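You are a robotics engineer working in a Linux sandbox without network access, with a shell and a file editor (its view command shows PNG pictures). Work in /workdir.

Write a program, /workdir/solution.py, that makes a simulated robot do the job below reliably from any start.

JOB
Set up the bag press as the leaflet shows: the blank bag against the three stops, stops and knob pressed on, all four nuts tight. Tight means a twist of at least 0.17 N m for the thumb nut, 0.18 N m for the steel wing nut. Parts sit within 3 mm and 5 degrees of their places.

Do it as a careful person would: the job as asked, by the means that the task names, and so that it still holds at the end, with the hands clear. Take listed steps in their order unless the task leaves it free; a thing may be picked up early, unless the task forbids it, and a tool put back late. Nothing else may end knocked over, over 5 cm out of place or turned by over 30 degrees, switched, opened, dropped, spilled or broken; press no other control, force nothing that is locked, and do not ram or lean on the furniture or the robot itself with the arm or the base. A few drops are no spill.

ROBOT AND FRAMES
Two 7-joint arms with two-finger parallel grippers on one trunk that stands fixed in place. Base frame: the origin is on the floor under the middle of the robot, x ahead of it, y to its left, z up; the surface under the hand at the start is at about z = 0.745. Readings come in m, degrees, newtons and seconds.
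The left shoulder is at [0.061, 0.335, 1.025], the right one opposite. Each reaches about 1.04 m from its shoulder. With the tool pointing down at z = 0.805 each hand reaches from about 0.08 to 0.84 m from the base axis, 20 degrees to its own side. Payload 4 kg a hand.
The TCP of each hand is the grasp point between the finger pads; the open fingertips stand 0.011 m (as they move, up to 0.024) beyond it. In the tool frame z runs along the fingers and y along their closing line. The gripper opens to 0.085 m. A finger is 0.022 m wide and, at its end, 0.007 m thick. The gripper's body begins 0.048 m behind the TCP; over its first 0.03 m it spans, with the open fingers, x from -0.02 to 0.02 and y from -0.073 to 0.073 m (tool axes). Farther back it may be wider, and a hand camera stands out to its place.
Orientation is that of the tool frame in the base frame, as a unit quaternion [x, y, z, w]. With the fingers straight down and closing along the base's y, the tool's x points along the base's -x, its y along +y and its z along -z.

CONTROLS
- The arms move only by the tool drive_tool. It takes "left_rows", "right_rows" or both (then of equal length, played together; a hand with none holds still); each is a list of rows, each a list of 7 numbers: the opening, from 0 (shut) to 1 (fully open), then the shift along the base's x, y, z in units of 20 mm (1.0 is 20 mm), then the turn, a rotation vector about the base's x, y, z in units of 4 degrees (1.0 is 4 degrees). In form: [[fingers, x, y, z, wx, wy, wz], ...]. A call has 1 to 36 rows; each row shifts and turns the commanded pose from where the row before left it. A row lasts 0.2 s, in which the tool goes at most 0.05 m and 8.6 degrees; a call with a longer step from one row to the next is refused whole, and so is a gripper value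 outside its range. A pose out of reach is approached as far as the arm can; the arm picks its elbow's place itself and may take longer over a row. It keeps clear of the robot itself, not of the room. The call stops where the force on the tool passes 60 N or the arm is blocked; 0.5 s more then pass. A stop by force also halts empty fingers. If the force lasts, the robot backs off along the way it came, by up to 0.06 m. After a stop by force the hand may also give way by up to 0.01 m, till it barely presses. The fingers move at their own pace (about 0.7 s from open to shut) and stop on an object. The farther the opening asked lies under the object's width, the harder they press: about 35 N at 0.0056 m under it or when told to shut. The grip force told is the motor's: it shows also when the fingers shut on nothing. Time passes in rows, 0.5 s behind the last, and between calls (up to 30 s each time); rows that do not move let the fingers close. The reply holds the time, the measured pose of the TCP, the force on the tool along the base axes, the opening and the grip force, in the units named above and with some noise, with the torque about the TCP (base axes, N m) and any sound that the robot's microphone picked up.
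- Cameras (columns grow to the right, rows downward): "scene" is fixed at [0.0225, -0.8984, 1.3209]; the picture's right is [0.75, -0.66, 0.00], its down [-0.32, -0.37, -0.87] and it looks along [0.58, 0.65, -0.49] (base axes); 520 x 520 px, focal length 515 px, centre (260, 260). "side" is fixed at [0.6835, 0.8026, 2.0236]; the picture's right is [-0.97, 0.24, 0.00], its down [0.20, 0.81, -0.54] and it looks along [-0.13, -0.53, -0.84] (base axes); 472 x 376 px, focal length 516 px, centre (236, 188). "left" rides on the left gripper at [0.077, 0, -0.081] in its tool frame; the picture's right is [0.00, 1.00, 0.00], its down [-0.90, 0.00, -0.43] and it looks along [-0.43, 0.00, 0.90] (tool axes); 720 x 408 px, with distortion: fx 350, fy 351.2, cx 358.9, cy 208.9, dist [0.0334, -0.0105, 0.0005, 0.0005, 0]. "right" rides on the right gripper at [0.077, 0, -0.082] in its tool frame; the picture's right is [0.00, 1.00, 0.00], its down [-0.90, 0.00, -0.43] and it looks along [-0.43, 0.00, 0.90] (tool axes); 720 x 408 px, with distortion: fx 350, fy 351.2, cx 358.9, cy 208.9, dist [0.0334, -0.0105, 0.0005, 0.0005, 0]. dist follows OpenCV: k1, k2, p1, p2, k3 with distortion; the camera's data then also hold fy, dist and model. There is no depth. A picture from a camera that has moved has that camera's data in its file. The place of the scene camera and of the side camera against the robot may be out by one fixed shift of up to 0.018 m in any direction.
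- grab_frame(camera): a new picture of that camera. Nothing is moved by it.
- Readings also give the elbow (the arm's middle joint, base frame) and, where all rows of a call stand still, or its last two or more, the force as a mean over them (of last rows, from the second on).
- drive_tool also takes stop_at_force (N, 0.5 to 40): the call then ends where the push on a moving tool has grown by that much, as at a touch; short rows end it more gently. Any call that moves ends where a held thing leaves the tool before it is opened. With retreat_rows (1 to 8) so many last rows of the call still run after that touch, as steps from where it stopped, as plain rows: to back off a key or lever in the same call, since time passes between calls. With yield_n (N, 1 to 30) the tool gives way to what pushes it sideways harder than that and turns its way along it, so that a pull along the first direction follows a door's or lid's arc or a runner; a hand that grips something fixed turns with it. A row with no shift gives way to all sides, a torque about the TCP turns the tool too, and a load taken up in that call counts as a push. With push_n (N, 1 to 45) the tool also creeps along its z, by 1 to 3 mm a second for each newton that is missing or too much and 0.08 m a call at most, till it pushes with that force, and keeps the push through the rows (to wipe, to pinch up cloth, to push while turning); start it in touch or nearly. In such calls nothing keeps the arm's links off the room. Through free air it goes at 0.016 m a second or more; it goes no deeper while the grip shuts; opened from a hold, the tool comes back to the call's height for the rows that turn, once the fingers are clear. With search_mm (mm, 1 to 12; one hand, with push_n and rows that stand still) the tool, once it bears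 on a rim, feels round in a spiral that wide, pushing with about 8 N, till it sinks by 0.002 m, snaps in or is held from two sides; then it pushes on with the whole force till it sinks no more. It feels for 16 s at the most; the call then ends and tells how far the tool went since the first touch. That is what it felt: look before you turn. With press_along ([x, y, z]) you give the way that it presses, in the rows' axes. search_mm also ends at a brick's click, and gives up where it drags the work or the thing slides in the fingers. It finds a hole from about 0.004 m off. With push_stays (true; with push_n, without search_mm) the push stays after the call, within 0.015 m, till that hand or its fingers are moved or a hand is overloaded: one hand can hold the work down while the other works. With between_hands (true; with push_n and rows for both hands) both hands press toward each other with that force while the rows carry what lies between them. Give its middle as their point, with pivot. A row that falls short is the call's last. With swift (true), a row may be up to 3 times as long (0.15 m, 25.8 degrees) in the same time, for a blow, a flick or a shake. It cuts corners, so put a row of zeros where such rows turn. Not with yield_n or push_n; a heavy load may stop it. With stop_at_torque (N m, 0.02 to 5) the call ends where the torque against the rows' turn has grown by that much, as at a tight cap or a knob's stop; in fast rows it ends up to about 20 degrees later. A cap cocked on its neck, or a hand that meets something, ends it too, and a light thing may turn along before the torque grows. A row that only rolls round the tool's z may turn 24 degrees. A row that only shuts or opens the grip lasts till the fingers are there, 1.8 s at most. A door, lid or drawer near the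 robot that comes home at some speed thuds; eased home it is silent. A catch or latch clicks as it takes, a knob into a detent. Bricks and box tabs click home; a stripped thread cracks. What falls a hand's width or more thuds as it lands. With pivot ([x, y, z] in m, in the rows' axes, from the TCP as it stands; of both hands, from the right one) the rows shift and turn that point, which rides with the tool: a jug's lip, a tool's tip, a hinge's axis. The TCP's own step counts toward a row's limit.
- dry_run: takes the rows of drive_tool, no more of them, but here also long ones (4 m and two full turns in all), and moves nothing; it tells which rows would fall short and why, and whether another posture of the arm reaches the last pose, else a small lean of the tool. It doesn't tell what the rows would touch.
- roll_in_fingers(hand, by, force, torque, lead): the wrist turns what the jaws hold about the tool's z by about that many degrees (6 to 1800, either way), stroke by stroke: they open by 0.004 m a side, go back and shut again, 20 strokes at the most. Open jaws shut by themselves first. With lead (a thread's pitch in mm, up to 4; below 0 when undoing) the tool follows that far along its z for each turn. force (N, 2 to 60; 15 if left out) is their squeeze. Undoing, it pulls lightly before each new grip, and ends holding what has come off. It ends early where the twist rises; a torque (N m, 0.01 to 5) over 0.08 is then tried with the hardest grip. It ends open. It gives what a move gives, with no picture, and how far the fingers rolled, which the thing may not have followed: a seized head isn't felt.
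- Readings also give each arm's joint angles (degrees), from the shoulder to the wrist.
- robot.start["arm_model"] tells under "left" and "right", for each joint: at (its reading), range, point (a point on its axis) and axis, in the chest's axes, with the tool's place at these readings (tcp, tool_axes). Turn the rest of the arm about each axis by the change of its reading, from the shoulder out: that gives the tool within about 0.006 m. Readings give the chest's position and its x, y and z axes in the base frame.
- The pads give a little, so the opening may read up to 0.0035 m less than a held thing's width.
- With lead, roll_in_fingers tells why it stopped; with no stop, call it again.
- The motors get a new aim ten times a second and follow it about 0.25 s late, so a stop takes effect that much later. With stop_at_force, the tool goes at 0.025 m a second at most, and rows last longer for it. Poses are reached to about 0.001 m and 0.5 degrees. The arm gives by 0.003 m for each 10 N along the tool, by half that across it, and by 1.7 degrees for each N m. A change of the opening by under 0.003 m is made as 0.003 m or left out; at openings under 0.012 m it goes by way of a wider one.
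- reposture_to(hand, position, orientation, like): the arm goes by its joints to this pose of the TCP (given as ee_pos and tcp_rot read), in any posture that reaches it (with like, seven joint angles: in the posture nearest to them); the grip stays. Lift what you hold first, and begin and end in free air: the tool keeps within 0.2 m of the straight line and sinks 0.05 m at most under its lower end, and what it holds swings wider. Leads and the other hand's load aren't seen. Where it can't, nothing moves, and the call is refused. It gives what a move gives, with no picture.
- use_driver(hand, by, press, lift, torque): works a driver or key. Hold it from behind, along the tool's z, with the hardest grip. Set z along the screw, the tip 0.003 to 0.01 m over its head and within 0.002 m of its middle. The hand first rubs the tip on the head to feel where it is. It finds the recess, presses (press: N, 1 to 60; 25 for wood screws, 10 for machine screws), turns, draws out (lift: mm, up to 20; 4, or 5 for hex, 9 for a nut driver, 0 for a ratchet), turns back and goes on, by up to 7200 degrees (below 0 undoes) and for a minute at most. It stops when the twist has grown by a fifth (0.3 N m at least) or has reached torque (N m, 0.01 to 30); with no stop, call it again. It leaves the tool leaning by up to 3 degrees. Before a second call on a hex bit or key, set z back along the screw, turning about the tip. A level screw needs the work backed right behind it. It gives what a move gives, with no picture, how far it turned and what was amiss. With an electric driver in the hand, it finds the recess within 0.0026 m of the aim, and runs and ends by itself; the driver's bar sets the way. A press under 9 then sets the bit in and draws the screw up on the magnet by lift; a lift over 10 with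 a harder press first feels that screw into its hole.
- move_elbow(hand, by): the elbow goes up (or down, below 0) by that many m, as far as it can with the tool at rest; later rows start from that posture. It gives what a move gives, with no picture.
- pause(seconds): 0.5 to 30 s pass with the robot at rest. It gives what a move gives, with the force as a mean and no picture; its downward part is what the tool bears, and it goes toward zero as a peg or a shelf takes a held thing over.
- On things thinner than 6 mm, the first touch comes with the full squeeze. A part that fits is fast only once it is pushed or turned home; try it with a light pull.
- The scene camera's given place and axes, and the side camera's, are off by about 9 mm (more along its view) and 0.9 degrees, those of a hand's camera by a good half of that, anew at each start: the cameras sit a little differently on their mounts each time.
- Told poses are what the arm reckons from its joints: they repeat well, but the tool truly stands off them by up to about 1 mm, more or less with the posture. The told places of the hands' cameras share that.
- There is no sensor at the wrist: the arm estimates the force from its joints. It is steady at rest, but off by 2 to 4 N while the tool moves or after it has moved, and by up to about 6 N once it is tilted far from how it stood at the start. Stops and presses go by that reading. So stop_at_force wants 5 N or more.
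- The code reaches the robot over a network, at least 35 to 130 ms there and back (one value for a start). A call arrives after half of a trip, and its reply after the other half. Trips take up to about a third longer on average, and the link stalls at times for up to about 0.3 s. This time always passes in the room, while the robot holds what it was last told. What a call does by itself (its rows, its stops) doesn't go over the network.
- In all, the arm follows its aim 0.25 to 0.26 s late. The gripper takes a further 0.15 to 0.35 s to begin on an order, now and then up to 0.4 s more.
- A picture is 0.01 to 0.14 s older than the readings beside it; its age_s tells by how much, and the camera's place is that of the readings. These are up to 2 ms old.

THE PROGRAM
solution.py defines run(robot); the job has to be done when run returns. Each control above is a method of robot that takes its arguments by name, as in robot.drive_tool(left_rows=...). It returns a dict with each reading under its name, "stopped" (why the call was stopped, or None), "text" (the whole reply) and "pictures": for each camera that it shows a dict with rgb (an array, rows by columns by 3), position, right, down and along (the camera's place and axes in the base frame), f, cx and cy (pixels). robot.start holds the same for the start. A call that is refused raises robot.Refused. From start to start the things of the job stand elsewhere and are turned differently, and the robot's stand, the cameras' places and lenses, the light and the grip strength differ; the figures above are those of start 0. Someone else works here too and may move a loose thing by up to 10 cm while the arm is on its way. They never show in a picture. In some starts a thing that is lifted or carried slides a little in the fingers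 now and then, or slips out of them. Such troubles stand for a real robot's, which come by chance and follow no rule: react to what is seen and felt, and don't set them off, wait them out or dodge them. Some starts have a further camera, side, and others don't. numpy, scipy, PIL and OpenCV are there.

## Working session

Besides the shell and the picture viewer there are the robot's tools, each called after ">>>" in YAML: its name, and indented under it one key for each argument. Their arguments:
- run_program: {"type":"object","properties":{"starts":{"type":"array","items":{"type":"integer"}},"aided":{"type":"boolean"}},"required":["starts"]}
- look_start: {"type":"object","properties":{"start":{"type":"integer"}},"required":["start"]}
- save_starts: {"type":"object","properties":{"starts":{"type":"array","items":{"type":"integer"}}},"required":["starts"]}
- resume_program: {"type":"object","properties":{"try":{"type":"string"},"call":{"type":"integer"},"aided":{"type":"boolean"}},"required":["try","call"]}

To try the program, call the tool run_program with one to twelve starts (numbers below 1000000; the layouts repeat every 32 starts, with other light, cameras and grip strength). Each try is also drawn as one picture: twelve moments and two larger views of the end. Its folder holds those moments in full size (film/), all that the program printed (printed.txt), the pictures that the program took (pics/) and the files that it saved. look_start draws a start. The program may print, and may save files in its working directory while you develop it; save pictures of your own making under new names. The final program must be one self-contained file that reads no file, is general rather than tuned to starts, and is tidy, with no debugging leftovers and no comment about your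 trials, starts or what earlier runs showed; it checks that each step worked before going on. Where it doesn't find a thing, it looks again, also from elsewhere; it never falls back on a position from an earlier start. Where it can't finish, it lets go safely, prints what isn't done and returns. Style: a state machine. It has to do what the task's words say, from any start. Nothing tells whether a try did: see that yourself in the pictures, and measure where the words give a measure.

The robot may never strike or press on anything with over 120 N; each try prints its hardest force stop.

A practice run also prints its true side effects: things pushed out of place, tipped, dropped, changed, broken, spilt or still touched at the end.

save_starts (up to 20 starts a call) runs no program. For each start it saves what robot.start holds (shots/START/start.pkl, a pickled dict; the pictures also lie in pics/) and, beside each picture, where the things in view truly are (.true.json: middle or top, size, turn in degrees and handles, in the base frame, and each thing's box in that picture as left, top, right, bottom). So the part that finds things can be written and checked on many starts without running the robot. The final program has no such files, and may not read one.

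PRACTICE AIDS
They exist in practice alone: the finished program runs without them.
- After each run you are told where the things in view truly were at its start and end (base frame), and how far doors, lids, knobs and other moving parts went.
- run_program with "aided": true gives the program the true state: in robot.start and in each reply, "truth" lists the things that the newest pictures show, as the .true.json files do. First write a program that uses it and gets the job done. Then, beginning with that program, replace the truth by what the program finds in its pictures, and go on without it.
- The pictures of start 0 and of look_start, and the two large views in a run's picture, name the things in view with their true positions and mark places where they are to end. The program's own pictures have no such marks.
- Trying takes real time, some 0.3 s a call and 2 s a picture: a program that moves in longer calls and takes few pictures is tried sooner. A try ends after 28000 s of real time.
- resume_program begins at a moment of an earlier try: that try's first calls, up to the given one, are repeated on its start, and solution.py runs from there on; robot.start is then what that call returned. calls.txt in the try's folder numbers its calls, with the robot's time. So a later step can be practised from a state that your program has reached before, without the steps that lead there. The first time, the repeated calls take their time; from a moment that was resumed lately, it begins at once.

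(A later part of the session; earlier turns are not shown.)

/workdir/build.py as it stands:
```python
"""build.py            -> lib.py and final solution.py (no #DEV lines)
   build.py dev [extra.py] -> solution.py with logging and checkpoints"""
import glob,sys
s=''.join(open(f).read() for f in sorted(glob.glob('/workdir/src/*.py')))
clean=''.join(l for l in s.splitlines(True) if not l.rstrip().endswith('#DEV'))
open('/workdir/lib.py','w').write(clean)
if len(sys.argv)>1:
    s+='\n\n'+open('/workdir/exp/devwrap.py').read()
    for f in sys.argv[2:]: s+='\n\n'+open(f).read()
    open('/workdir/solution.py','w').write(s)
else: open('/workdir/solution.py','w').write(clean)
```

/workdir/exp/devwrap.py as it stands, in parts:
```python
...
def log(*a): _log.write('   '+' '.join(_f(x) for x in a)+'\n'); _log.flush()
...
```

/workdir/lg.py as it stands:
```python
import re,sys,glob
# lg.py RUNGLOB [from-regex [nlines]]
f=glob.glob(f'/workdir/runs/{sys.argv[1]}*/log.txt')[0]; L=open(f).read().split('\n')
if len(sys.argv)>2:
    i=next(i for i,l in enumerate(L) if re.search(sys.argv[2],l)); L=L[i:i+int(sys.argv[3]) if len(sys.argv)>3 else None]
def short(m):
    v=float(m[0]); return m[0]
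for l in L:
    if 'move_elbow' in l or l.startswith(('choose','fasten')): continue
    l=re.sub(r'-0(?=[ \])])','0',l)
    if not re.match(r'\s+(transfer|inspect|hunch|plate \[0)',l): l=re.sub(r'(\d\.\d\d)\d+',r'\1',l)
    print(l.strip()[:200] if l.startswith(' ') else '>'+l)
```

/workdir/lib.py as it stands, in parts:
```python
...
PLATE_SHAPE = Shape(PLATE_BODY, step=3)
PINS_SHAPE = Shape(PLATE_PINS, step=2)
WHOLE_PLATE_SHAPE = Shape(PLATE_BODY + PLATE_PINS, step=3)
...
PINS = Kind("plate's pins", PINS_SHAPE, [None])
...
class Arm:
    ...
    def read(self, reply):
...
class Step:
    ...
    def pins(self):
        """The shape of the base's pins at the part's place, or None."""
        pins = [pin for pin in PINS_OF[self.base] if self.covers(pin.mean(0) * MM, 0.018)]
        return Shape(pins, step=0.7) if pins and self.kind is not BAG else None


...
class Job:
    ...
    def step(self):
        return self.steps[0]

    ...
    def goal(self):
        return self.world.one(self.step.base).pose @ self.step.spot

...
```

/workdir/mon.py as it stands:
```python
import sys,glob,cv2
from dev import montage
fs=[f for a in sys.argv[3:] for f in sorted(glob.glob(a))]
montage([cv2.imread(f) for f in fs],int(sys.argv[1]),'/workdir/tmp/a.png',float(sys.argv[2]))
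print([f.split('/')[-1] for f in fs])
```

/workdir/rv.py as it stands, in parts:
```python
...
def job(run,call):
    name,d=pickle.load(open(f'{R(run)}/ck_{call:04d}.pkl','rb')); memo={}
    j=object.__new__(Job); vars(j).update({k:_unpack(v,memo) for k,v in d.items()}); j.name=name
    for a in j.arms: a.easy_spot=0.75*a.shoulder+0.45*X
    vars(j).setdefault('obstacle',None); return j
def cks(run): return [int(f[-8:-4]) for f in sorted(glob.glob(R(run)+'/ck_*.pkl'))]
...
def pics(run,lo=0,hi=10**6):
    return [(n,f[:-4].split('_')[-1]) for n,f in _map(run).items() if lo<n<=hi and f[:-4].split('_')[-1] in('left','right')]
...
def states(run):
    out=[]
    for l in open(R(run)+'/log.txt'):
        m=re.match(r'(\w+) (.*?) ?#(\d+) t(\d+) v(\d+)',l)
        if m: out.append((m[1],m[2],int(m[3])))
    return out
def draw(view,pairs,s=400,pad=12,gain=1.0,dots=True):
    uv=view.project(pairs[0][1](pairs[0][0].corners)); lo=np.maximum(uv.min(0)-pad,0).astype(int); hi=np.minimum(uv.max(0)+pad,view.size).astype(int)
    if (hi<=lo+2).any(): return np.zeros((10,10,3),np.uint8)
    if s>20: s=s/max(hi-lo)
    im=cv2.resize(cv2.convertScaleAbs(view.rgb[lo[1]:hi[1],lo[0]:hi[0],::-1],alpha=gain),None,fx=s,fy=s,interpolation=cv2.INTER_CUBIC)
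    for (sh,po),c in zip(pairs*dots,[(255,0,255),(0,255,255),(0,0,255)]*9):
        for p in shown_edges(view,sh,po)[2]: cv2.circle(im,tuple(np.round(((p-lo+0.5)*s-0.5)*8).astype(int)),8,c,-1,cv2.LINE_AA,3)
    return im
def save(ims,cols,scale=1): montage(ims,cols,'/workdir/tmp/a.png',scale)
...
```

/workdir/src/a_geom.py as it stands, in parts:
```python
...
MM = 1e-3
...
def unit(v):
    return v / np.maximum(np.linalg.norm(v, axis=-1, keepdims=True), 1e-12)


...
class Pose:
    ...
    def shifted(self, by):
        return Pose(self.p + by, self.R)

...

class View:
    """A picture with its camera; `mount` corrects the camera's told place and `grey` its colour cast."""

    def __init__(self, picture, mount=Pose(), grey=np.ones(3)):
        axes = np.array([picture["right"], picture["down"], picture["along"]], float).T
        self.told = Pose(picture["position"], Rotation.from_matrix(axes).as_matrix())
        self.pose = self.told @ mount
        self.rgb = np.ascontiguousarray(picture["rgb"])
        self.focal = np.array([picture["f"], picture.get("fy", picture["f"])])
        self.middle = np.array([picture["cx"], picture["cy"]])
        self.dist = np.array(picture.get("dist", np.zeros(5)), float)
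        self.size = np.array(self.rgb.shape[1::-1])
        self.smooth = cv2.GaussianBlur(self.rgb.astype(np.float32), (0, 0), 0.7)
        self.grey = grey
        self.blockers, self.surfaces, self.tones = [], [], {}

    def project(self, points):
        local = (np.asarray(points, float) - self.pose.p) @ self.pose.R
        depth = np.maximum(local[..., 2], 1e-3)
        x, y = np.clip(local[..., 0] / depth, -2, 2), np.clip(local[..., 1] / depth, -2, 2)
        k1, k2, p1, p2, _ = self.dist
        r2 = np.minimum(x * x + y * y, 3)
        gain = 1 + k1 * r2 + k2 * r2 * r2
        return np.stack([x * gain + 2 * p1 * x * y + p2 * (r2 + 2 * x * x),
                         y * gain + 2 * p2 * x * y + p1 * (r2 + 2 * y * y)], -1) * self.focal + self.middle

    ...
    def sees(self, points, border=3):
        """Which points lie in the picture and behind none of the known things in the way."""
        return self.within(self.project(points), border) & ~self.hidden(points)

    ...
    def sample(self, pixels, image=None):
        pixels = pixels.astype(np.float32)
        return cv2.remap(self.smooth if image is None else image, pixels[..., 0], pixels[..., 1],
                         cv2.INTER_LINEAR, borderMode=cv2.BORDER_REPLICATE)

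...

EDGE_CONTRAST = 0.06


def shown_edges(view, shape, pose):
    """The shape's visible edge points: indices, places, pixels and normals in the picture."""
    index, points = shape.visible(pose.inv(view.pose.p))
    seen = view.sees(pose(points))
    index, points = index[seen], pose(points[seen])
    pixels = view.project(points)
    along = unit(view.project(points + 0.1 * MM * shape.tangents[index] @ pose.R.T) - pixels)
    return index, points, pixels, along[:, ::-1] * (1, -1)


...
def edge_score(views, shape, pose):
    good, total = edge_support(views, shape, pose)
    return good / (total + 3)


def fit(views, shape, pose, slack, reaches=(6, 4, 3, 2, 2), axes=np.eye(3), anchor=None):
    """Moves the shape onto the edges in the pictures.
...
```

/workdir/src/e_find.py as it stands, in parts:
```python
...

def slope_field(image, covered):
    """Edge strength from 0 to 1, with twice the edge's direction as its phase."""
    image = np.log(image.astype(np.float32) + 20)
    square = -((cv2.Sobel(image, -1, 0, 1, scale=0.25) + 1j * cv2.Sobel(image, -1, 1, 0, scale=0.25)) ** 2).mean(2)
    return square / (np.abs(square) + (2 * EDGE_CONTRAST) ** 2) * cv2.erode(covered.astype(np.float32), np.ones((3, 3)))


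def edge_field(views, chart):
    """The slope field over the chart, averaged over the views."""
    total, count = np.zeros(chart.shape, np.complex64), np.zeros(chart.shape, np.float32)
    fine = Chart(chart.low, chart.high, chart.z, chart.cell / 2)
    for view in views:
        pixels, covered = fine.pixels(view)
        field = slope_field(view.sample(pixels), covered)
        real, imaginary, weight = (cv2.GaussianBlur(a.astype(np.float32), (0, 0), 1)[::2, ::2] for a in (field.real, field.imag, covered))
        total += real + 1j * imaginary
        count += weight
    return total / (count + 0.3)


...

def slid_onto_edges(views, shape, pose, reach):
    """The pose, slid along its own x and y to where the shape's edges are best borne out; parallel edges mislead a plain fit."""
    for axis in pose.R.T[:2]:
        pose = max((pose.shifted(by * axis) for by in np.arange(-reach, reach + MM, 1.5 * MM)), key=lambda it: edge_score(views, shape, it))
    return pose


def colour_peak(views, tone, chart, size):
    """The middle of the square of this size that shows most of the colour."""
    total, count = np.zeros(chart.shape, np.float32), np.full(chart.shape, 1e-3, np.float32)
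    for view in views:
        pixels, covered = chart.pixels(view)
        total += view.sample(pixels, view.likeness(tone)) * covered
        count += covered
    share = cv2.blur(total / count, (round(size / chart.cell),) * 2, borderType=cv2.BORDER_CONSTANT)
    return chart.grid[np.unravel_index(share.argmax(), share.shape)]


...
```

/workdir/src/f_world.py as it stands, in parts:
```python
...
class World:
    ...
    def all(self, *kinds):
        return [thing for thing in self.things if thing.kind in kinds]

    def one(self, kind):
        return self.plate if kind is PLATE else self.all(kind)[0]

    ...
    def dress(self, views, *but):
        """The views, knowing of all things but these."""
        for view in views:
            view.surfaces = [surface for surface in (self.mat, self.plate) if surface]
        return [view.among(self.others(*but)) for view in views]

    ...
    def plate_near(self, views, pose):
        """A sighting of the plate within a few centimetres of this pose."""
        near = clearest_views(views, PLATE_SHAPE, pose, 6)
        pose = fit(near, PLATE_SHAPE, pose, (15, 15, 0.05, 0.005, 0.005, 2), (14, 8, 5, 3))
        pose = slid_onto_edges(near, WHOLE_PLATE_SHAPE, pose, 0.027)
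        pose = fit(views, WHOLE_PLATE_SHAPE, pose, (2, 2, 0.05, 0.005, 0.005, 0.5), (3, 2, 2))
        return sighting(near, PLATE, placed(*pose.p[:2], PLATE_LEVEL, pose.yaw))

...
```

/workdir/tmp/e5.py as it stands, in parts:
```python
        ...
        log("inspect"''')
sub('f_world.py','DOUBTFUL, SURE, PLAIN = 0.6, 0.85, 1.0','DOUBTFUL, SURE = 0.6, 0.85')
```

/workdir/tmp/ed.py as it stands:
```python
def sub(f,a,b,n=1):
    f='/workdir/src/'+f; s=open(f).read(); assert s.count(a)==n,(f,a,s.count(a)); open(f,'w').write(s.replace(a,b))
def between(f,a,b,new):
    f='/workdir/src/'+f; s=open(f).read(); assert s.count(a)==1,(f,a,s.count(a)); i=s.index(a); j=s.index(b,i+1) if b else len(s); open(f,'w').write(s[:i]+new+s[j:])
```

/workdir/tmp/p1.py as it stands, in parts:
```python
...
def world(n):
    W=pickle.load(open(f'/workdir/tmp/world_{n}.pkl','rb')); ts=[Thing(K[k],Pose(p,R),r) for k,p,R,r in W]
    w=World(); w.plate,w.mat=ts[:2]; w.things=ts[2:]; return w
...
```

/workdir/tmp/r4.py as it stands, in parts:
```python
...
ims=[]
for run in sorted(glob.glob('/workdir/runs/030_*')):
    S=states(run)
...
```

View /workdir/tmp/a.png

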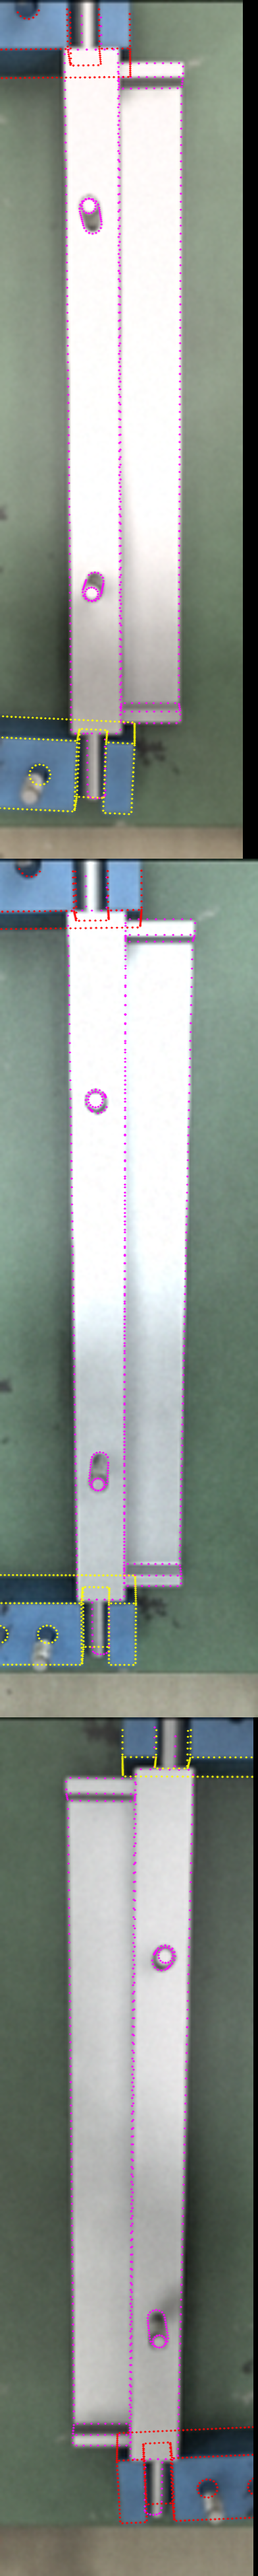

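```bash
cd /workdir && cat > tmp/s2.py <<'E'
import re,glob,sys,collections,numpy as np
np.set_printoptions(precision=1,suppress=True)
D=collections.defaultdict(list)
for f in sorted(sum([glob.glob(f'/workdir/runs/{n}_*/log.txt') for n in sys.argv[1:]],[])):
    cur=None
    for l in open(f):
        m=re.match(r'(\w+) (.*?) ?#(\d+)',l)
        if m:
            if m[1]=='seat': cur={'seat':[],'kind':m[2],'run':f.split('/')[-2][-7:]+'#'+m[3]}; D[m[2]].append(cur)
            elif m[1] in('choose','recover'): cur=None
            continue
        m=re.match(r'\s+(seat|in place) \[([^\]]*)\]',l)
        if m and cur is not None:
            v=np.array(m[2].split(),float)
            if m[1]=='seat': cur['seat'].append(v)
            else: cur['place']=v
for k,cs in D.items():
    cs=[c for c in cs if c['seat']]
    P=np.array([c['place'] for c in cs if 'place' in c]); F=np.array([c['seat'][-1] for c in cs])
    print(k,len(cs),'attempts',collections.Counter(len(c['seat']) for c in cs).most_common(),'end',np.median(F,0),F.std(0),'place',np.median(P,0) if len(P) else '',P.std(0) if len(P) else '')
    print('    first stops:',' '.join(f"{c['seat'][0][2]:.0f}" for c in cs))
E
./py tmp/s2.py 027 028 029 030; python3 lg.py 030_start149 'inspect jaw' 62 | cut -c1-150
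```

```text
stop 16 attempts [(1, 10), (2, 3), (3, 3)] end [0.3 0.  1.2] [1.5 0.8 1.1] place [-0.8  0.2 -1.3] [0.7 1.  1.6]
    first stops: 2 2 8 9 1 2 8 8 1 1 1 6 9 4 2 1
rest 35 attempts [(1, 28), (2, 4), (3, 2), (5, 1)] end [ 0.1  0.1 -0.1] [1.9 2.  2.4] place [-0.6 -0.1 -1. ] [0.8 0.9 0.6]
    first stops: 0 -0 14 -0 0 0 -2 -1 -0 -0 14 14 -0 0 -1 -1 -0 -0 0 -0 2 14 0 0 0 0 -0 14 0 -0 -0 0 14 0 -2
hinge block 29 attempts [(1, 14), (2, 12), (3, 3)] end [ 0.2 -0.2 -0.1] [1.  1.  0.4] place [-0.7  0.1 -0.8] [1.  1.3 0.6]
    first stops: 40 39 40 40 24 -2 0 0 -0 -0 38 26 -0 40 -0 40 40 0 0 0 40 40 40 0 40 -0 -0 0 39
hinge bar 13 attempts [(2, 7), (4, 3), (3, 2), (1, 1)] end [-2.4 -0.8 -0.5] [1.2 1.8 1. ] place [-1.9 -0.6 -0.6] [0.9 1.7 0.7]
    first stops: 16 11 18 -1 11 9 15 11 11 8 17 10 16
keeper 2 attempts [(1, 2)] end [-0.  -0.3  0.7] [0.3 0.3 0.7] place [-0.7  0.6  0.4] [0.8 0.3 0.6]
    first stops: 1 0
thumb nut 2 attempts [(3, 1), (1, 1)] end [-1.1  0.3  5.5] [0.7 0.8 0.4] place [ 0.3 -0.4 -1. ] [0.6 0.2 0.4]
    first stops: 10 6
screen 12 attempts [(2, 10), (3, 2)] end [ 1.   1.1 -2.5] [1.  2.4 0.7] place [ 0.7  0.8 -1. ] [0.9 1.5 3.3]
    first stops: 12 8 8 16 5 12 7 8 8 8 4 4
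jaw 20 attempts [(2, 10), (1, 9), (5, 1)] end [ 0.3 -0.5  0.2] [1.1 4.9 0.3] place [-1.  -0.6  0.1] [1.2 2.2 0.9]
    first stops: 0 0 0 21 21 21 21 1 22 0 22 1 1 21 21 22 1 21 0 21
wing nut 10 attempts [(2, 9), (1, 1)] end [-0.1 -1.4  6.2] [1.3 1.5 0.4] place [ 0.  -0.4 -0.2] [0.9 1.2 0.7]
    first stops: 12 7 12 12 12 13 12 12 12 12
knob 2 attempts [(1, 1), (2, 1)] end [ 0.  -1.3  0.9] [0.6 1.  0.1] place [-1.   0.5 -0.8] [0.1 0.1 0.4]
    first stops: 1 9
squeegee 2 attempts [(2, 1), (1, 1)] end [-0.  -1.9  0.1] [0.1 1.9 0.2] place [-0.9 -0.5 -0.6] [0.3 1.1 0.1]
    first stops: 2 -0
>inspect jaw #184 t335 v37 left
inspect jaw ([-0.476 -0.04 -0.109] [0.483 -0.482 0.76] -89.9 13.5 1.32)
>plan jaw #189 t345 v38 right
transfer right final 1.422 w 24.0 pick [0.477 -0.482 0.787] 0.051 [0.008 -8.5 0] put [0.6 -0.07 0.823] -0.187 [0.016 5.0 0]
>grasp jaw #189 t345 v38 right
pregrasp [-0.17 -0.11 0] [0 0 -0.15] (116.8 139.5) 0.82
gripped 0.02 0.02 [-0.27 0.27 -0.20]
>carry jaw #195 t354 v39 right
held ([1.08 0.00 0] [0 -0.01 0]) ([0.78 -0.00 0.49] [-0.00 -1.43 -0.00]) (0.68 0.79)
base [-0.44 -0.10 0] 0.22
pins [-3.8 1.10 0] 0.40
>seat jaw #197 t358 v42 right
seat [0.04 0.38 21.4] [-0.01 -0.17 -0.1] [-0.8 1.5 -0.7] stopped in row 7 (right hand): the force on the to
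TEXT (the right tool went since the first touch: [-0.00, 0.00, -0.00])
seat [0.44 1.68 21.2] [-0.02 -0.28 -0.21] [-2.2 -1.6 6.4]
TEXT (the right tool went since the first touch: [-0.00, 0.00, -0.00])
seat [0.04 2.2 21.1] [-0.13 -0.62 -0.09] [-0.9 -0.5 6.5]
STOPPED stopped in row 2 (right hand): the force on the tool passed its limit at 60 N (the readings are from after the stop)
seat [-2.4 12.6 11.7] [-0.35 0.28 -0.08] [0.1 2.2 -0.7] stopped in row 2 (right hand): the force on the to
seat [2.0 18.7 -0.01] [-0.25 0.63 2.2] [0.8 1.1 1] stopped in row 2 (right hand): it sank and bears a
>check jaw #206 t429 v42 right
in place [-0.67 -2.7 0.28] [-0.39 0.56 2.5] 0.4
TROUBLE it does not sit at its place
>recover jaw #210 t432 v43 right
>inspect jaw #210 t432 v43 right
in place [-1.28 -2.8 0.21] [1.00 -0.94 3.6] 0.29
inspect jaw ([0.093 -0.375 -0.05] [0.597 -0.05 0.795] -87.7 1.021 1.229)
>plan jaw #214 t440 v45 right
transfer right final 1.801 w 40.0 pick [0.591 -0.05 0.822] 92.3 [0.474 -0.904 0] put [0.594 -0.07 0.822] 89.8 [0 0 0]
>grasp jaw #214 t440 v45 right
pregrasp [0.17 -0.04 0] [0.00 0 0.05] (119.9 143.4) 0.81
gripped 0.04 0.04 [-0.52 -0.64 0.40]
>carry jaw #220 t454 v46 right
held ([0.46 -0.01 0.00] [0 -0.00 0]) ([-0.07 -0.00 0.93] [0.00 0.15 -0.00]) (0.74 0.82)
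base [-2.7 0.50 0] 0.55
pins [1.12 -2.6 0] 0.24
TROUBLE the hinge bar is not where it was seen
>recover jaw #222 t455 v49 right
>set_down jaw #223 t457 v49 right
set down [-0.06 -0.09 0.29] None
>track_plate jaw #227 t464 v49 right
plate [-0.55 -2.4 0] -0.05 (1.06)
>inspect jaw #231 t467 v49 right
inspect jaw ([-0.927 0.268 -0.006] [0.483 -0.544 0.76] -90.2 13.5 1.278)
>plan jaw #235 t475 v50 right
transfer right final 1.391 w 24.0 pick [0.476 -0.544 0.787] -0.156 [-0.023 -8.5 0] put [0.6 -0.073 0.823] -0.241 [0.021 5.0 0]
>grasp jaw #235 t475 v50 right
pregrasp [0.06 -0.08 0] [0 0.00 0.01] (118.8 139.5) 0.83
gripped 0.02 0.02 [0.47 0.58 0.01]
>carry jaw #241 t483 v51 right
held ([0.92 -0.01 0] [0 -0.01 0]) ([0.99 -0.01 -0.18] [-0.00 -0.88 0]) (0.66 0.73)
base [-0.45 0.24 0] 0.18
pins [-3.1 0.23 0] 0.38
>seat jaw #243 t488 v54 right
seat [0.04 0.26 21.2] [-0.13 -0.17 -0.04] [-0.1 0.7 0] stopped in row 7 (right hand): the force on the to
seat [1.14 -5.1 0.02] [-0.24 -0.39 -0.03] [0.7 1.6 -0.1] stopped in row 2 (right hand): it sank and bears a
>check jaw #249 t508 v54 right
```

```bash
cd /workdir && ./py mon.py 4 1 'runs/030_start149/v03[9]*' 'runs/030_start149/v04[0-2]*' 'runs/030_start149/v05[1-3]*' 'runs/030_start142/v08[56]*'; python3 lg.py 030_start149 'check hinge bar' 24 | cut -c1-150
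```

```text
['v039_held.jpg', 'v040_base.jpg', 'v041_pins.jpg', 'v042_check.jpg', 'v051_held.jpg', 'v052_base.jpg', 'v053_pins.jpg', 'v085_base.jpg', 'v086_pins.jpg']
>check hinge bar #146 t285 v30 left
in place [-1.33 3.0 -0.66] [-0.06 0.44 -0.11] 0.86
>track_plate screen #150 t288 v31 left
plate [0.283 2.4 0] 0.012 (1.157)
>inspect screen #154 t291 v31 left
inspect screen ([0.6 0.219 -0.309] [0.415 0.216 0.753] -107.4 0.261 0.995)
>plan screen #158 t297 v32 left
transfer left final 0.237 w 20.0 pick [0.442 0.302 0.784] -17.4 [0.14 0.22 0] put [0.496 -0.035 0.806] -0.212 [0 0 0]
>sight_bar screen #158 t297 v32 left
base [-0.81 -1.85 -0.00] 0.64
pins [-0.85 -1.74 -0.00] 0.78
>grasp screen #162 t302 v34 left
pregrasp [-0.51 0.77 0.00] [-0.00 0.00 -0.06] (170.9 262.6) 0.64
gripped 0.02 0.02 [-0.38 -0.05 0.29]
>carry screen #168 t311 v35 left
held ([0.52 0.02 0.00] [-0.00 -0.00 0.00]) ([0.50 0.01 1.12] [0 0.19 0.00]) (0.69 0.78)
>seat screen #170 t316 v36 left
seat [0.46 -0.25 3.6] [-0.23 -0.45 0.26] [0.2 -0.3 -0.4] stopped in row 15 (left hand): the force on the to
seat [0.26 -2.4 -1.79] [-0.22 1.38 0.26] [1.5 0.2 0.8] stopped in row 2 (left hand): it sank and bears ag
>check screen #176 t328 v36 left
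in place [-0.42 -2.7 -1.04] [-0.15 -0.04 0.33] 0.79
```

View /workdir/tmp/a.png

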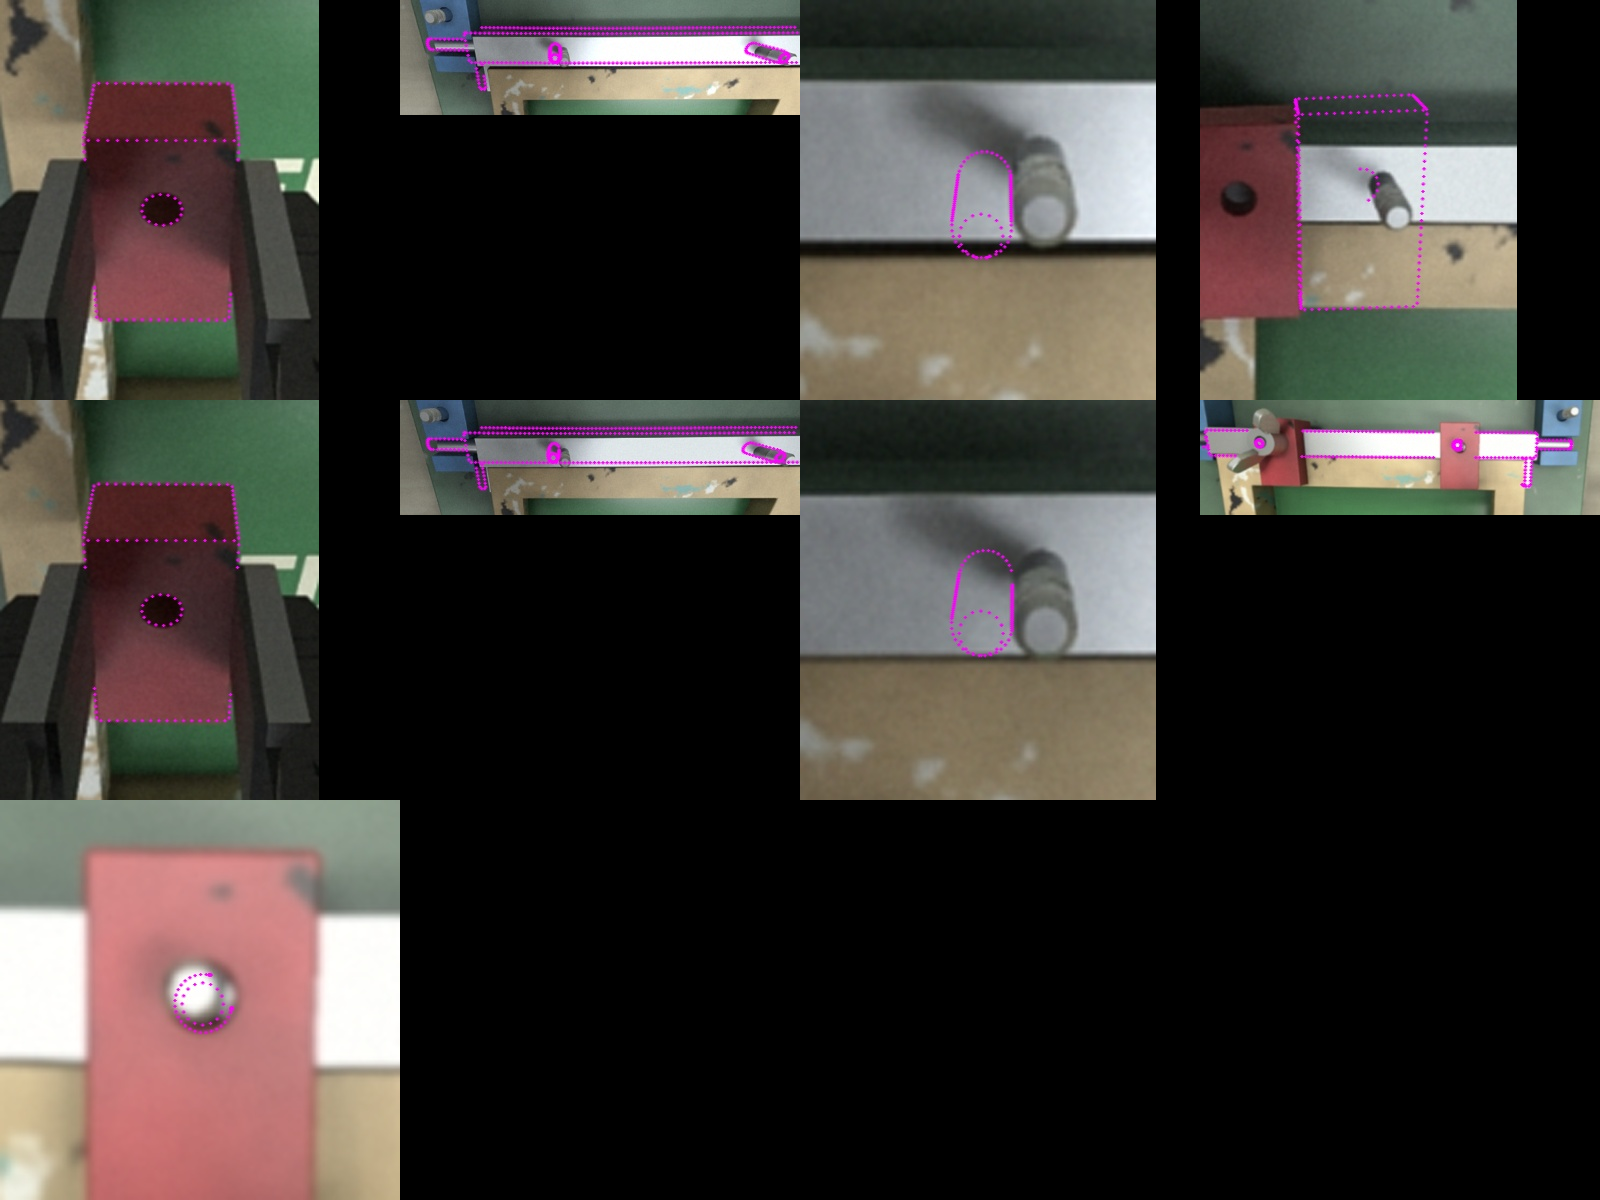

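```bash
cd /workdir && cat > tmp/e1.py <<'E'
from ed import *
between('e_find.py','def slid_onto_edges(','def colour_peak(','''def slid_onto_edges(views, shapes, pose, reach):
    """The pose, slid level to where the shapes' edges are best borne out; parallel edges mislead a plain fit."""
    steps = np.linspace(-reach, reach, 2 * min(round(reach / (0.6 * MM)), 22) + 1)
    shifts = np.stack(np.meshgrid(steps, steps, 0), -1).reshape(-1, 3)
    merit = -0.04 * np.linalg.norm(shifts, axis=1) / reach
    for shape in shapes:
        good, total = 0.0, 10.0
        for view in views:
            index, points, _, normals = shown_edges(view, shape, pose)
            if len(index):
                slopes = view.sample(view.project(points + shifts[:, None]), view.slopes()) @ (1, 1j)
                good += np.maximum(-(slopes * (normals @ (-1j, 1)) ** 2).real, 0) @ shape.weights[index]
                total += shape.weights[index].sum()
        merit += good / total
    return pose.shifted(shifts[merit.argmax()])


''')
between('e_find.py','def slope_field(','def edge_field(','')
sub('a_geom.py','''class View:
''','''EDGE_CONTRAST = 0.06


def slope_field(image, covered):
    """Edge strength from 0 to 1, with twice the edge's direction as its phase."""
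    image = np.log(image.astype(np.float32) + 20)
    square = -((cv2.Sobel(image, -1, 0, 1, scale=0.25) + 1j * cv2.Sobel(image, -1, 1, 0, scale=0.25)) ** 2).mean(2)
    return square / (np.abs(square) + (2 * EDGE_CONTRAST) ** 2) * cv2.erode(covered.astype(np.float32), np.ones((3, 3)))


class View:
''')
sub('a_geom.py','''EDGE_CONTRAST = 0.06


def shown_edges''','''def shown_edges''')
sub('a_geom.py','self.blockers, self.surfaces, self.tones = [], [], {}','''self.blockers, self.surfaces, self.tones = [], [], {}
        self.slopes = functools.cache(self._slopes)''')
sub('a_geom.py','''    def project(self, points):''','''    def _slopes(self):
        field = slope_field(self.smooth, np.ones(self.rgb.shape[:2]))
        return np.dstack([field.real, field.imag]).astype(np.float32)

    def project(self, points):''')
sub('f_world.py','pose = slid_onto_edges(near, WHOLE_PLATE_SHAPE, pose, 0.027)','pose = slid_onto_edges(near, [PLATE_SHAPE, PINS_SHAPE], pose, 0.027)')
E
(cd tmp && python3 e1.py) && python3 build.py >/dev/null; cat > tmp/r5.py <<'E'
from rv import *
import time
for run in sorted(glob.glob('/workdir/runs/029_*')+glob.glob('/workdir/runs/030_*')+glob.glob('/workdir/runs/027_*')):
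    S=states(run); C=cks(run); out=[]
    for i,(st,kind,n) in enumerate(S[:-1]):
        if st=='carry' and S[i+1][0] in('seat','recover') and kind not in('screen','bag') and n in C:
            j=job(run,n); P=pics(run,n,S[i+1][2])
            if not P or not j.transfer.final: continue
            v=view(j,run,*P[0]); j.thing.pose=v.hand@j.thing.in_hand
            base=j.world.one(j.step.base); pins=j.step.pins
            V=j.world.dress([v],base,*j.world.all(PINS))
            pose=fit(V,base.shape,base.pose,(1.5,1.5,.02,.01,.01,.1),(4,3,2))
            if pins:
                starts=[pose.shifted((x*MM,y*MM,0)) for x,y in itertools.product((-3,-1.5,0,1.5,3),repeat=2)]
                pose=max((fit(V,pins,s,(1,1,.02,.01,.01,.01),(2,2)) for s in starts),key=lambda it:edge_score(V,pins,it))
            old=pose
            new=slid_onto_edges(V,[base.shape]+[pins]*bool(pins),base.pose,8*MM); n0=new
            new=fit(V,pins or base.shape,new,(1,1,.02,.01,.01,.01),(2,2,2))
            sh=pins or base.shape
            d=(new.p-old.p)/MM; so,sn=edge_score(V,sh,old),edge_score(V,sh,new)
            if np.linalg.norm(((new@j.step.spot).p-(old@j.step.spot).p))>.5*MM or sn<.45: print(run[-12:],n,kind,'old',((old@j.step.spot).p-j.goal.p)[:2]/MM,round(so,2),'new',((new@j.step.spot).p-j.goal.p)[:2]/MM,round(sn,2),'scan',(n0.p-base.pose.p)[:2]/MM)
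            out.append(sn)
    print(run[-12:],len(out),np.round(np.mean(out),2) if out else '')
E
./py tmp/r5.py
```

```text
027_start100 1 0.84
027_start101 2 0.72
027_start106 189 hinge block old [ 1.02 -1.3 ] 0.54 new [ 0.68 -1.04] 0.45 scan [ 1.85 -1.85]
027_start106 6 0.63
027_start108 167 hinge block old [1.11 0.46] 0.46 new [-0.35  0.18] 0.54 scan [-1.23  0.62]
027_start108 214 hinge bar old [-0.9  -4.65] 0.0 new [ 1.85 -1.85] 0.0 scan [ 1.85 -1.85]
027_start108 12 0.6
027_start113 4 0.63
/027_start96 182 hinge block old [ 0.8  -1.37] 0.45 new [-1.46 -1.21] 0.28 scan [ 0.   -1.23]
/027_start96 6 0.63
029_start128 325 wing nut old [-0.22 -2.42] 0.66 new [-0.93 -1.64] 0.59 scan [-1.23 -1.85]
029_start128 8 0.65
029_start129 113 hinge block old [-0.31  0.83] 0.49 new [-0.56  0.17] 0.44 scan [-1.23  0.62]
029_start129 8 0.63
029_start132 50 rest old [ 2.74 -0.63] 0.25 new [ 6.07 -0.69] 0.76 scan [ 6.15 -0.62]
029_start132 75 rest old [2.95 3.04] 0.2 new [7.64 0.45] 0.67 scan [8.   0.62]
029_start132 96 rest old [-2.97 -2.95] 0.09 new [6.69 0.04] 0.02 scan [6.77 0.  ]
029_start132 119 rest old [-0.54 -2.92] 0.05 new [ 6.07 -0.02] 0.01 scan [6.15 0.  ]
029_start132 9 0.53
029_start133 6 0.66
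029_start149 139 hinge bar old [1.61 2.63] 0.66 new [0.87 2.72] 0.53 scan [0.62 3.08]
029_start149 5 0.65
029_start151 3 0.57
030_start128 291 wing nut old [ 1.06 -2.7 ] 0.65 new [ 0.48 -1.72] 0.6 scan [ 0.62 -1.85]
030_start128 8 0.65
030_start129 106 hinge block old [0.05 0.45] 0.51 new [-1.3   0.22] 0.37 scan [-1.23  0.62]
030_start129 11 0.68
030_start130 5 0.66
030_start132 1 0.68
030_start133 11 0.7
030_start142 111 hinge block old [-0.52  1.14] 0.4 new [-2.87  3.03] 0.34 scan [-2.46  3.08]
030_start142 465 wing nut old [-1.05 -3.24] 0.59 new [-0.01 -2.33] 0.33 scan [ 0.   -2.46]
030_start142 9 0.58
030_start149 195 jaw old [-3.82  1.1 ] 0.41 new [-2.29 -4.58] 0.67 scan [-2.46 -4.92]
030_start149 220 jaw old [ 1.13 -2.57] 0.24 new [-2.82 -8.45] 0.73 scan [-2.46 -8.  ]
030_start149 241 jaw old [-3.05  0.23] 0.38 new [-2.86 -5.43] 0.77 scan [-3.08 -5.54]
030_start149 263 jaw old [-4.17  1.13] 0.33 new [-2.77 -4.69] 0.72 scan [-2.46 -4.92]
030_start149 310 jaw old [-2.05  1.84] 0.39 new [-2.36 -3.7 ] 0.53 scan [-2.46 -3.69]
030_start149 12 0.69
030_start151 168 hinge block old [-1.98  1.03] 0.48 new [-1.11 -0.33] 0.45 scan [-1.23  0.  ]
030_start151 206 hinge block old [ 0.84 -0.63] 0.34 new [ 0.68 -0.86] 0.32 scan [ 0.   -0.62]
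030_start151 227 hinge block old [-0.01 -0.49] 0.39 new [-0.05 -0.35] 0.38 scan [-0.62  0.  ]
030_start151 8 0.58
```

```bash
cd /workdir && cat > tmp/r6.py <<'E'
from rv import *
ims=[]
for run,n in [('027_start96',182),('030_start129',106),('030_start142',111),('030_start151',168),('030_start151',206),('030_start142',465),('030_start128',291),('027_start106',189)]:
    j=job(run,n); v=view(j,run,*pics(run,n)[0]); j.thing.pose=v.hand@j.thing.in_hand
    base=j.world.one(j.step.base); pins=j.step.pins
    V=j.world.dress([v],base,*j.world.all(PINS))
    new=slid_onto_edges(V,[base.shape,pins],base.pose,8*MM)
    a=fit(V,pins,new,(1,1,.02,.01,.01,.01),(2,2,2))
    b=fit(V,pins,slid_onto_edges(V,[pins],new,2.4*MM),(1,1,.02,.01,.01,.01),(2,2))
    starts=[new.shifted((x*MM,y*MM,0)) for x,y in itertools.product((-1.5,0,1.5),repeat=2)]
    c=max((fit(V,pins,s,(1,1,.02,.01,.01,.01),(2,2)) for s in starts),key=lambda it:edge_score(V,pins,it))
    print(run,n,[((p.p-base.pose.p)[:2]/MM,round(edge_score(V,pins,p),2)) for p in (a,b,c)])
    ims+=[draw(V[0],[(pins,c)],s=330,pad=15,dots=d,gain=1.2) for d in (0,1)]
save(ims,6)
E
./py tmp/r6.py
```

```text
027_start96 182 [(array([-1.46, -1.21]), np.float64(0.28)), (array([-0.91, -1.34]), np.float64(0.26)), (array([ 0.8 , -1.39]), np.float64(0.45))]
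030_start129 106 [(array([-1.3 ,  0.22]), np.float64(0.37)), (array([0.02, 0.52]), np.float64(0.51)), (array([0.03, 0.53]), np.float64(0.5))]
030_start142 111 [(array([-2.87,  3.03]), np.float64(0.34)), (array([-1.32,  2.31]), np.float64(0.38)), (array([-0.44,  1.42]), np.float64(0.37))]
030_start151 168 [(array([-1.11, -0.33]), np.float64(0.45)), (array([-1.15, -0.25]), np.float64(0.44)), (array([-1.11, -0.31]), np.float64(0.45))]
030_start151 206 [(array([ 0.68, -0.86]), np.float64(0.32)), (array([ 0.69, -0.85]), np.float64(0.32)), (array([ 0.67, -0.82]), np.float64(0.38))]
030_start142 465 [(array([-0.01, -2.33]), np.float64(0.33)), (array([-0.39, -0.92]), np.float64(0.53)), (array([-0.8 , -3.08]), np.float64(0.56))]
030_start128 291 [(array([ 0.48, -1.72]), np.float64(0.6)), (array([ 0.46, -1.73]), np.float64(0.6)), (array([ 0.02, -1.07]), np.float64(0.66))]
027_start106 189 [(array([ 0.68, -1.04]), np.float64(0.45)), (array([ 0.83, -1.07]), np.float64(0.44)), (array([ 1.06, -1.2 ]), np.float64(0.55))]
```

View /workdir/tmp/a.png

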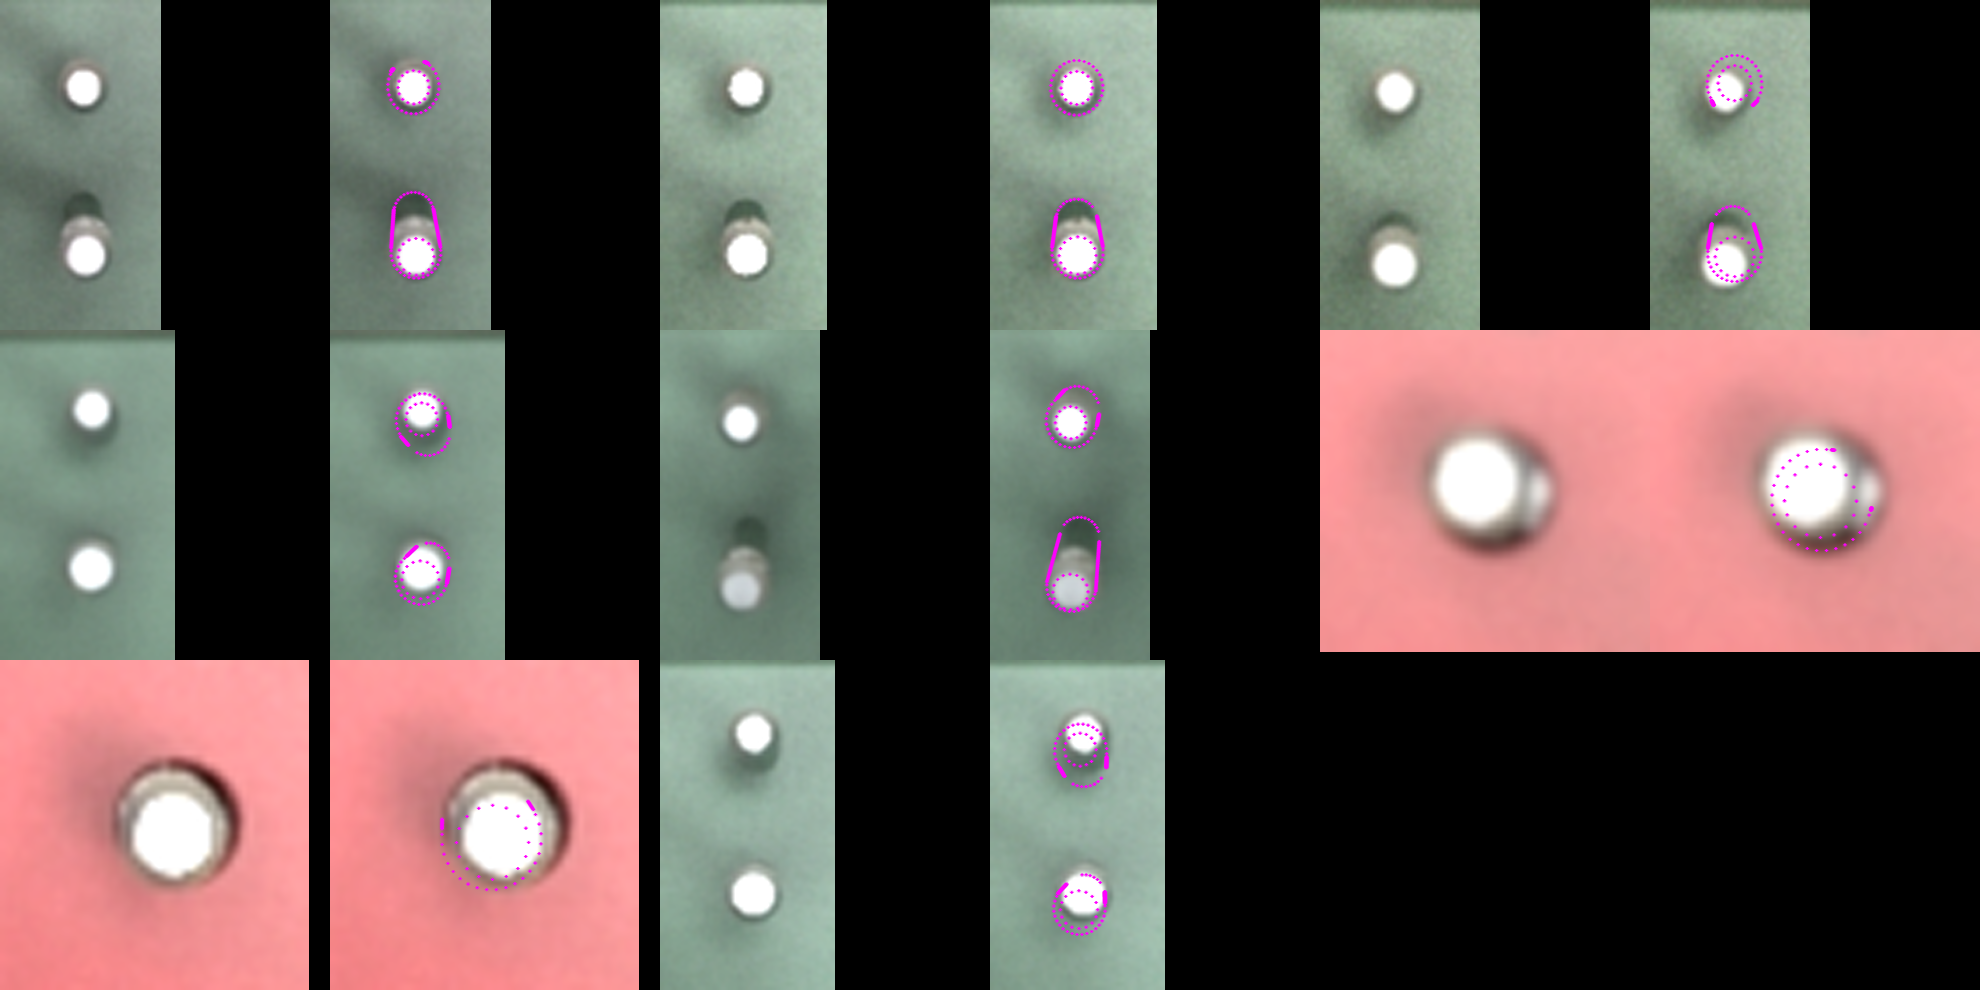

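```bash
cd /workdir && cat > tmp/r6.py <<'E'
from rv import *
import collections
def onto_tops(views,pins,pose,reach=2.4*MM):
    steps=np.linspace(-reach,reach,33); shifts=np.stack(np.meshgrid(steps,steps,0),-1).reshape(-1,3); merit=np.zeros(len(shifts)); n=0
    for view in views:
        for pin in pins.pieces:
            rim=pin[pin[:,2]>pin[:,2].max()-1e-6]; c=rim.mean(0); out=unit(rim-c)
            seen=view.sees(pose(rim))
            if seen.all():
                inner,outer=(np.log(view.sample(view.project(pose(rim+by*out)+shifts[:,None])).mean(2)+20) for by in (-0.3*MM,0.8*MM))
                merit+=np.tanh((inner-outer)/0.25).mean(1); n+=1
    return pose.shifted(shifts[merit.argmax()]),merit.max()/max(n,1)
ims=collections.defaultdict(list)
for run in sorted(glob.glob('/workdir/runs/030_*')+glob.glob('/workdir/runs/02[78]_*')):
    if 'resumed' in open(run+'/log.txt').read(500) : continue
    S=states(run); C=cks(run)
    for i,(st,kind,n) in enumerate(S[:-1]):
        if st=='carry' and S[i+1][0] in('seat','recover') and kind not in('screen','bag','hinge bar','squeegee') and n in C:
            j=job(run,n); P=pics(run,n,S[i+1][2])
            if not P or not j.transfer.final: continue
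            v=view(j,run,*P[0]); j.thing.pose=v.hand@j.thing.in_hand
            base=j.world.one(j.step.base); pins=j.step.pins
            V=j.world.dress([v],base,*j.world.all(PINS))
            new=slid_onto_edges(V,[base.shape,pins],base.pose,8*MM)
            p,m=onto_tops(V,pins,new)
            im=draw(V[0],[(pins,p)],s=170,pad=8,dots=0,gain=1.0)
            uv=v.project(p(pins.corners)); lo=np.maximum(uv.min(0)-8,0).astype(int); hi=np.minimum(uv.max(0)+8,v.size).astype(int); s=170/max(hi-lo)
            for pin in pins.pieces:
                rim=pin[pin[:,2]>pin[:,2].max()-1e-6]
                for q in v.project(p(rim))[::2]: cv2.circle(im,tuple(np.round(((q-lo+0.5)*s-0.5)*8).astype(int)),8,(255,0,255),-1,cv2.LINE_AA,3)
            im=cv2.copyMakeBorder(im,0,max(0,172-im.shape[0]),0,max(0,172-im.shape[1]),0)
            cv2.putText(im,f"{m:.2f} {edge_score(V,pins,p):.2f} {run[-3:]}",(2,12),0,.45,(0,255,255),1); ims[kind].append(im)
print({k:len(v) for k,v in ims.items()})
save([im for k,v in ims.items() for im in v[:16]],11)
E
./py tmp/r6.py
```

```text
{'stop': 16, 'rest': 21, 'hinge block': 19, 'keeper': 2, 'thumb nut': 2, 'jaw': 16, 'wing nut': 8, 'knob': 2}
```

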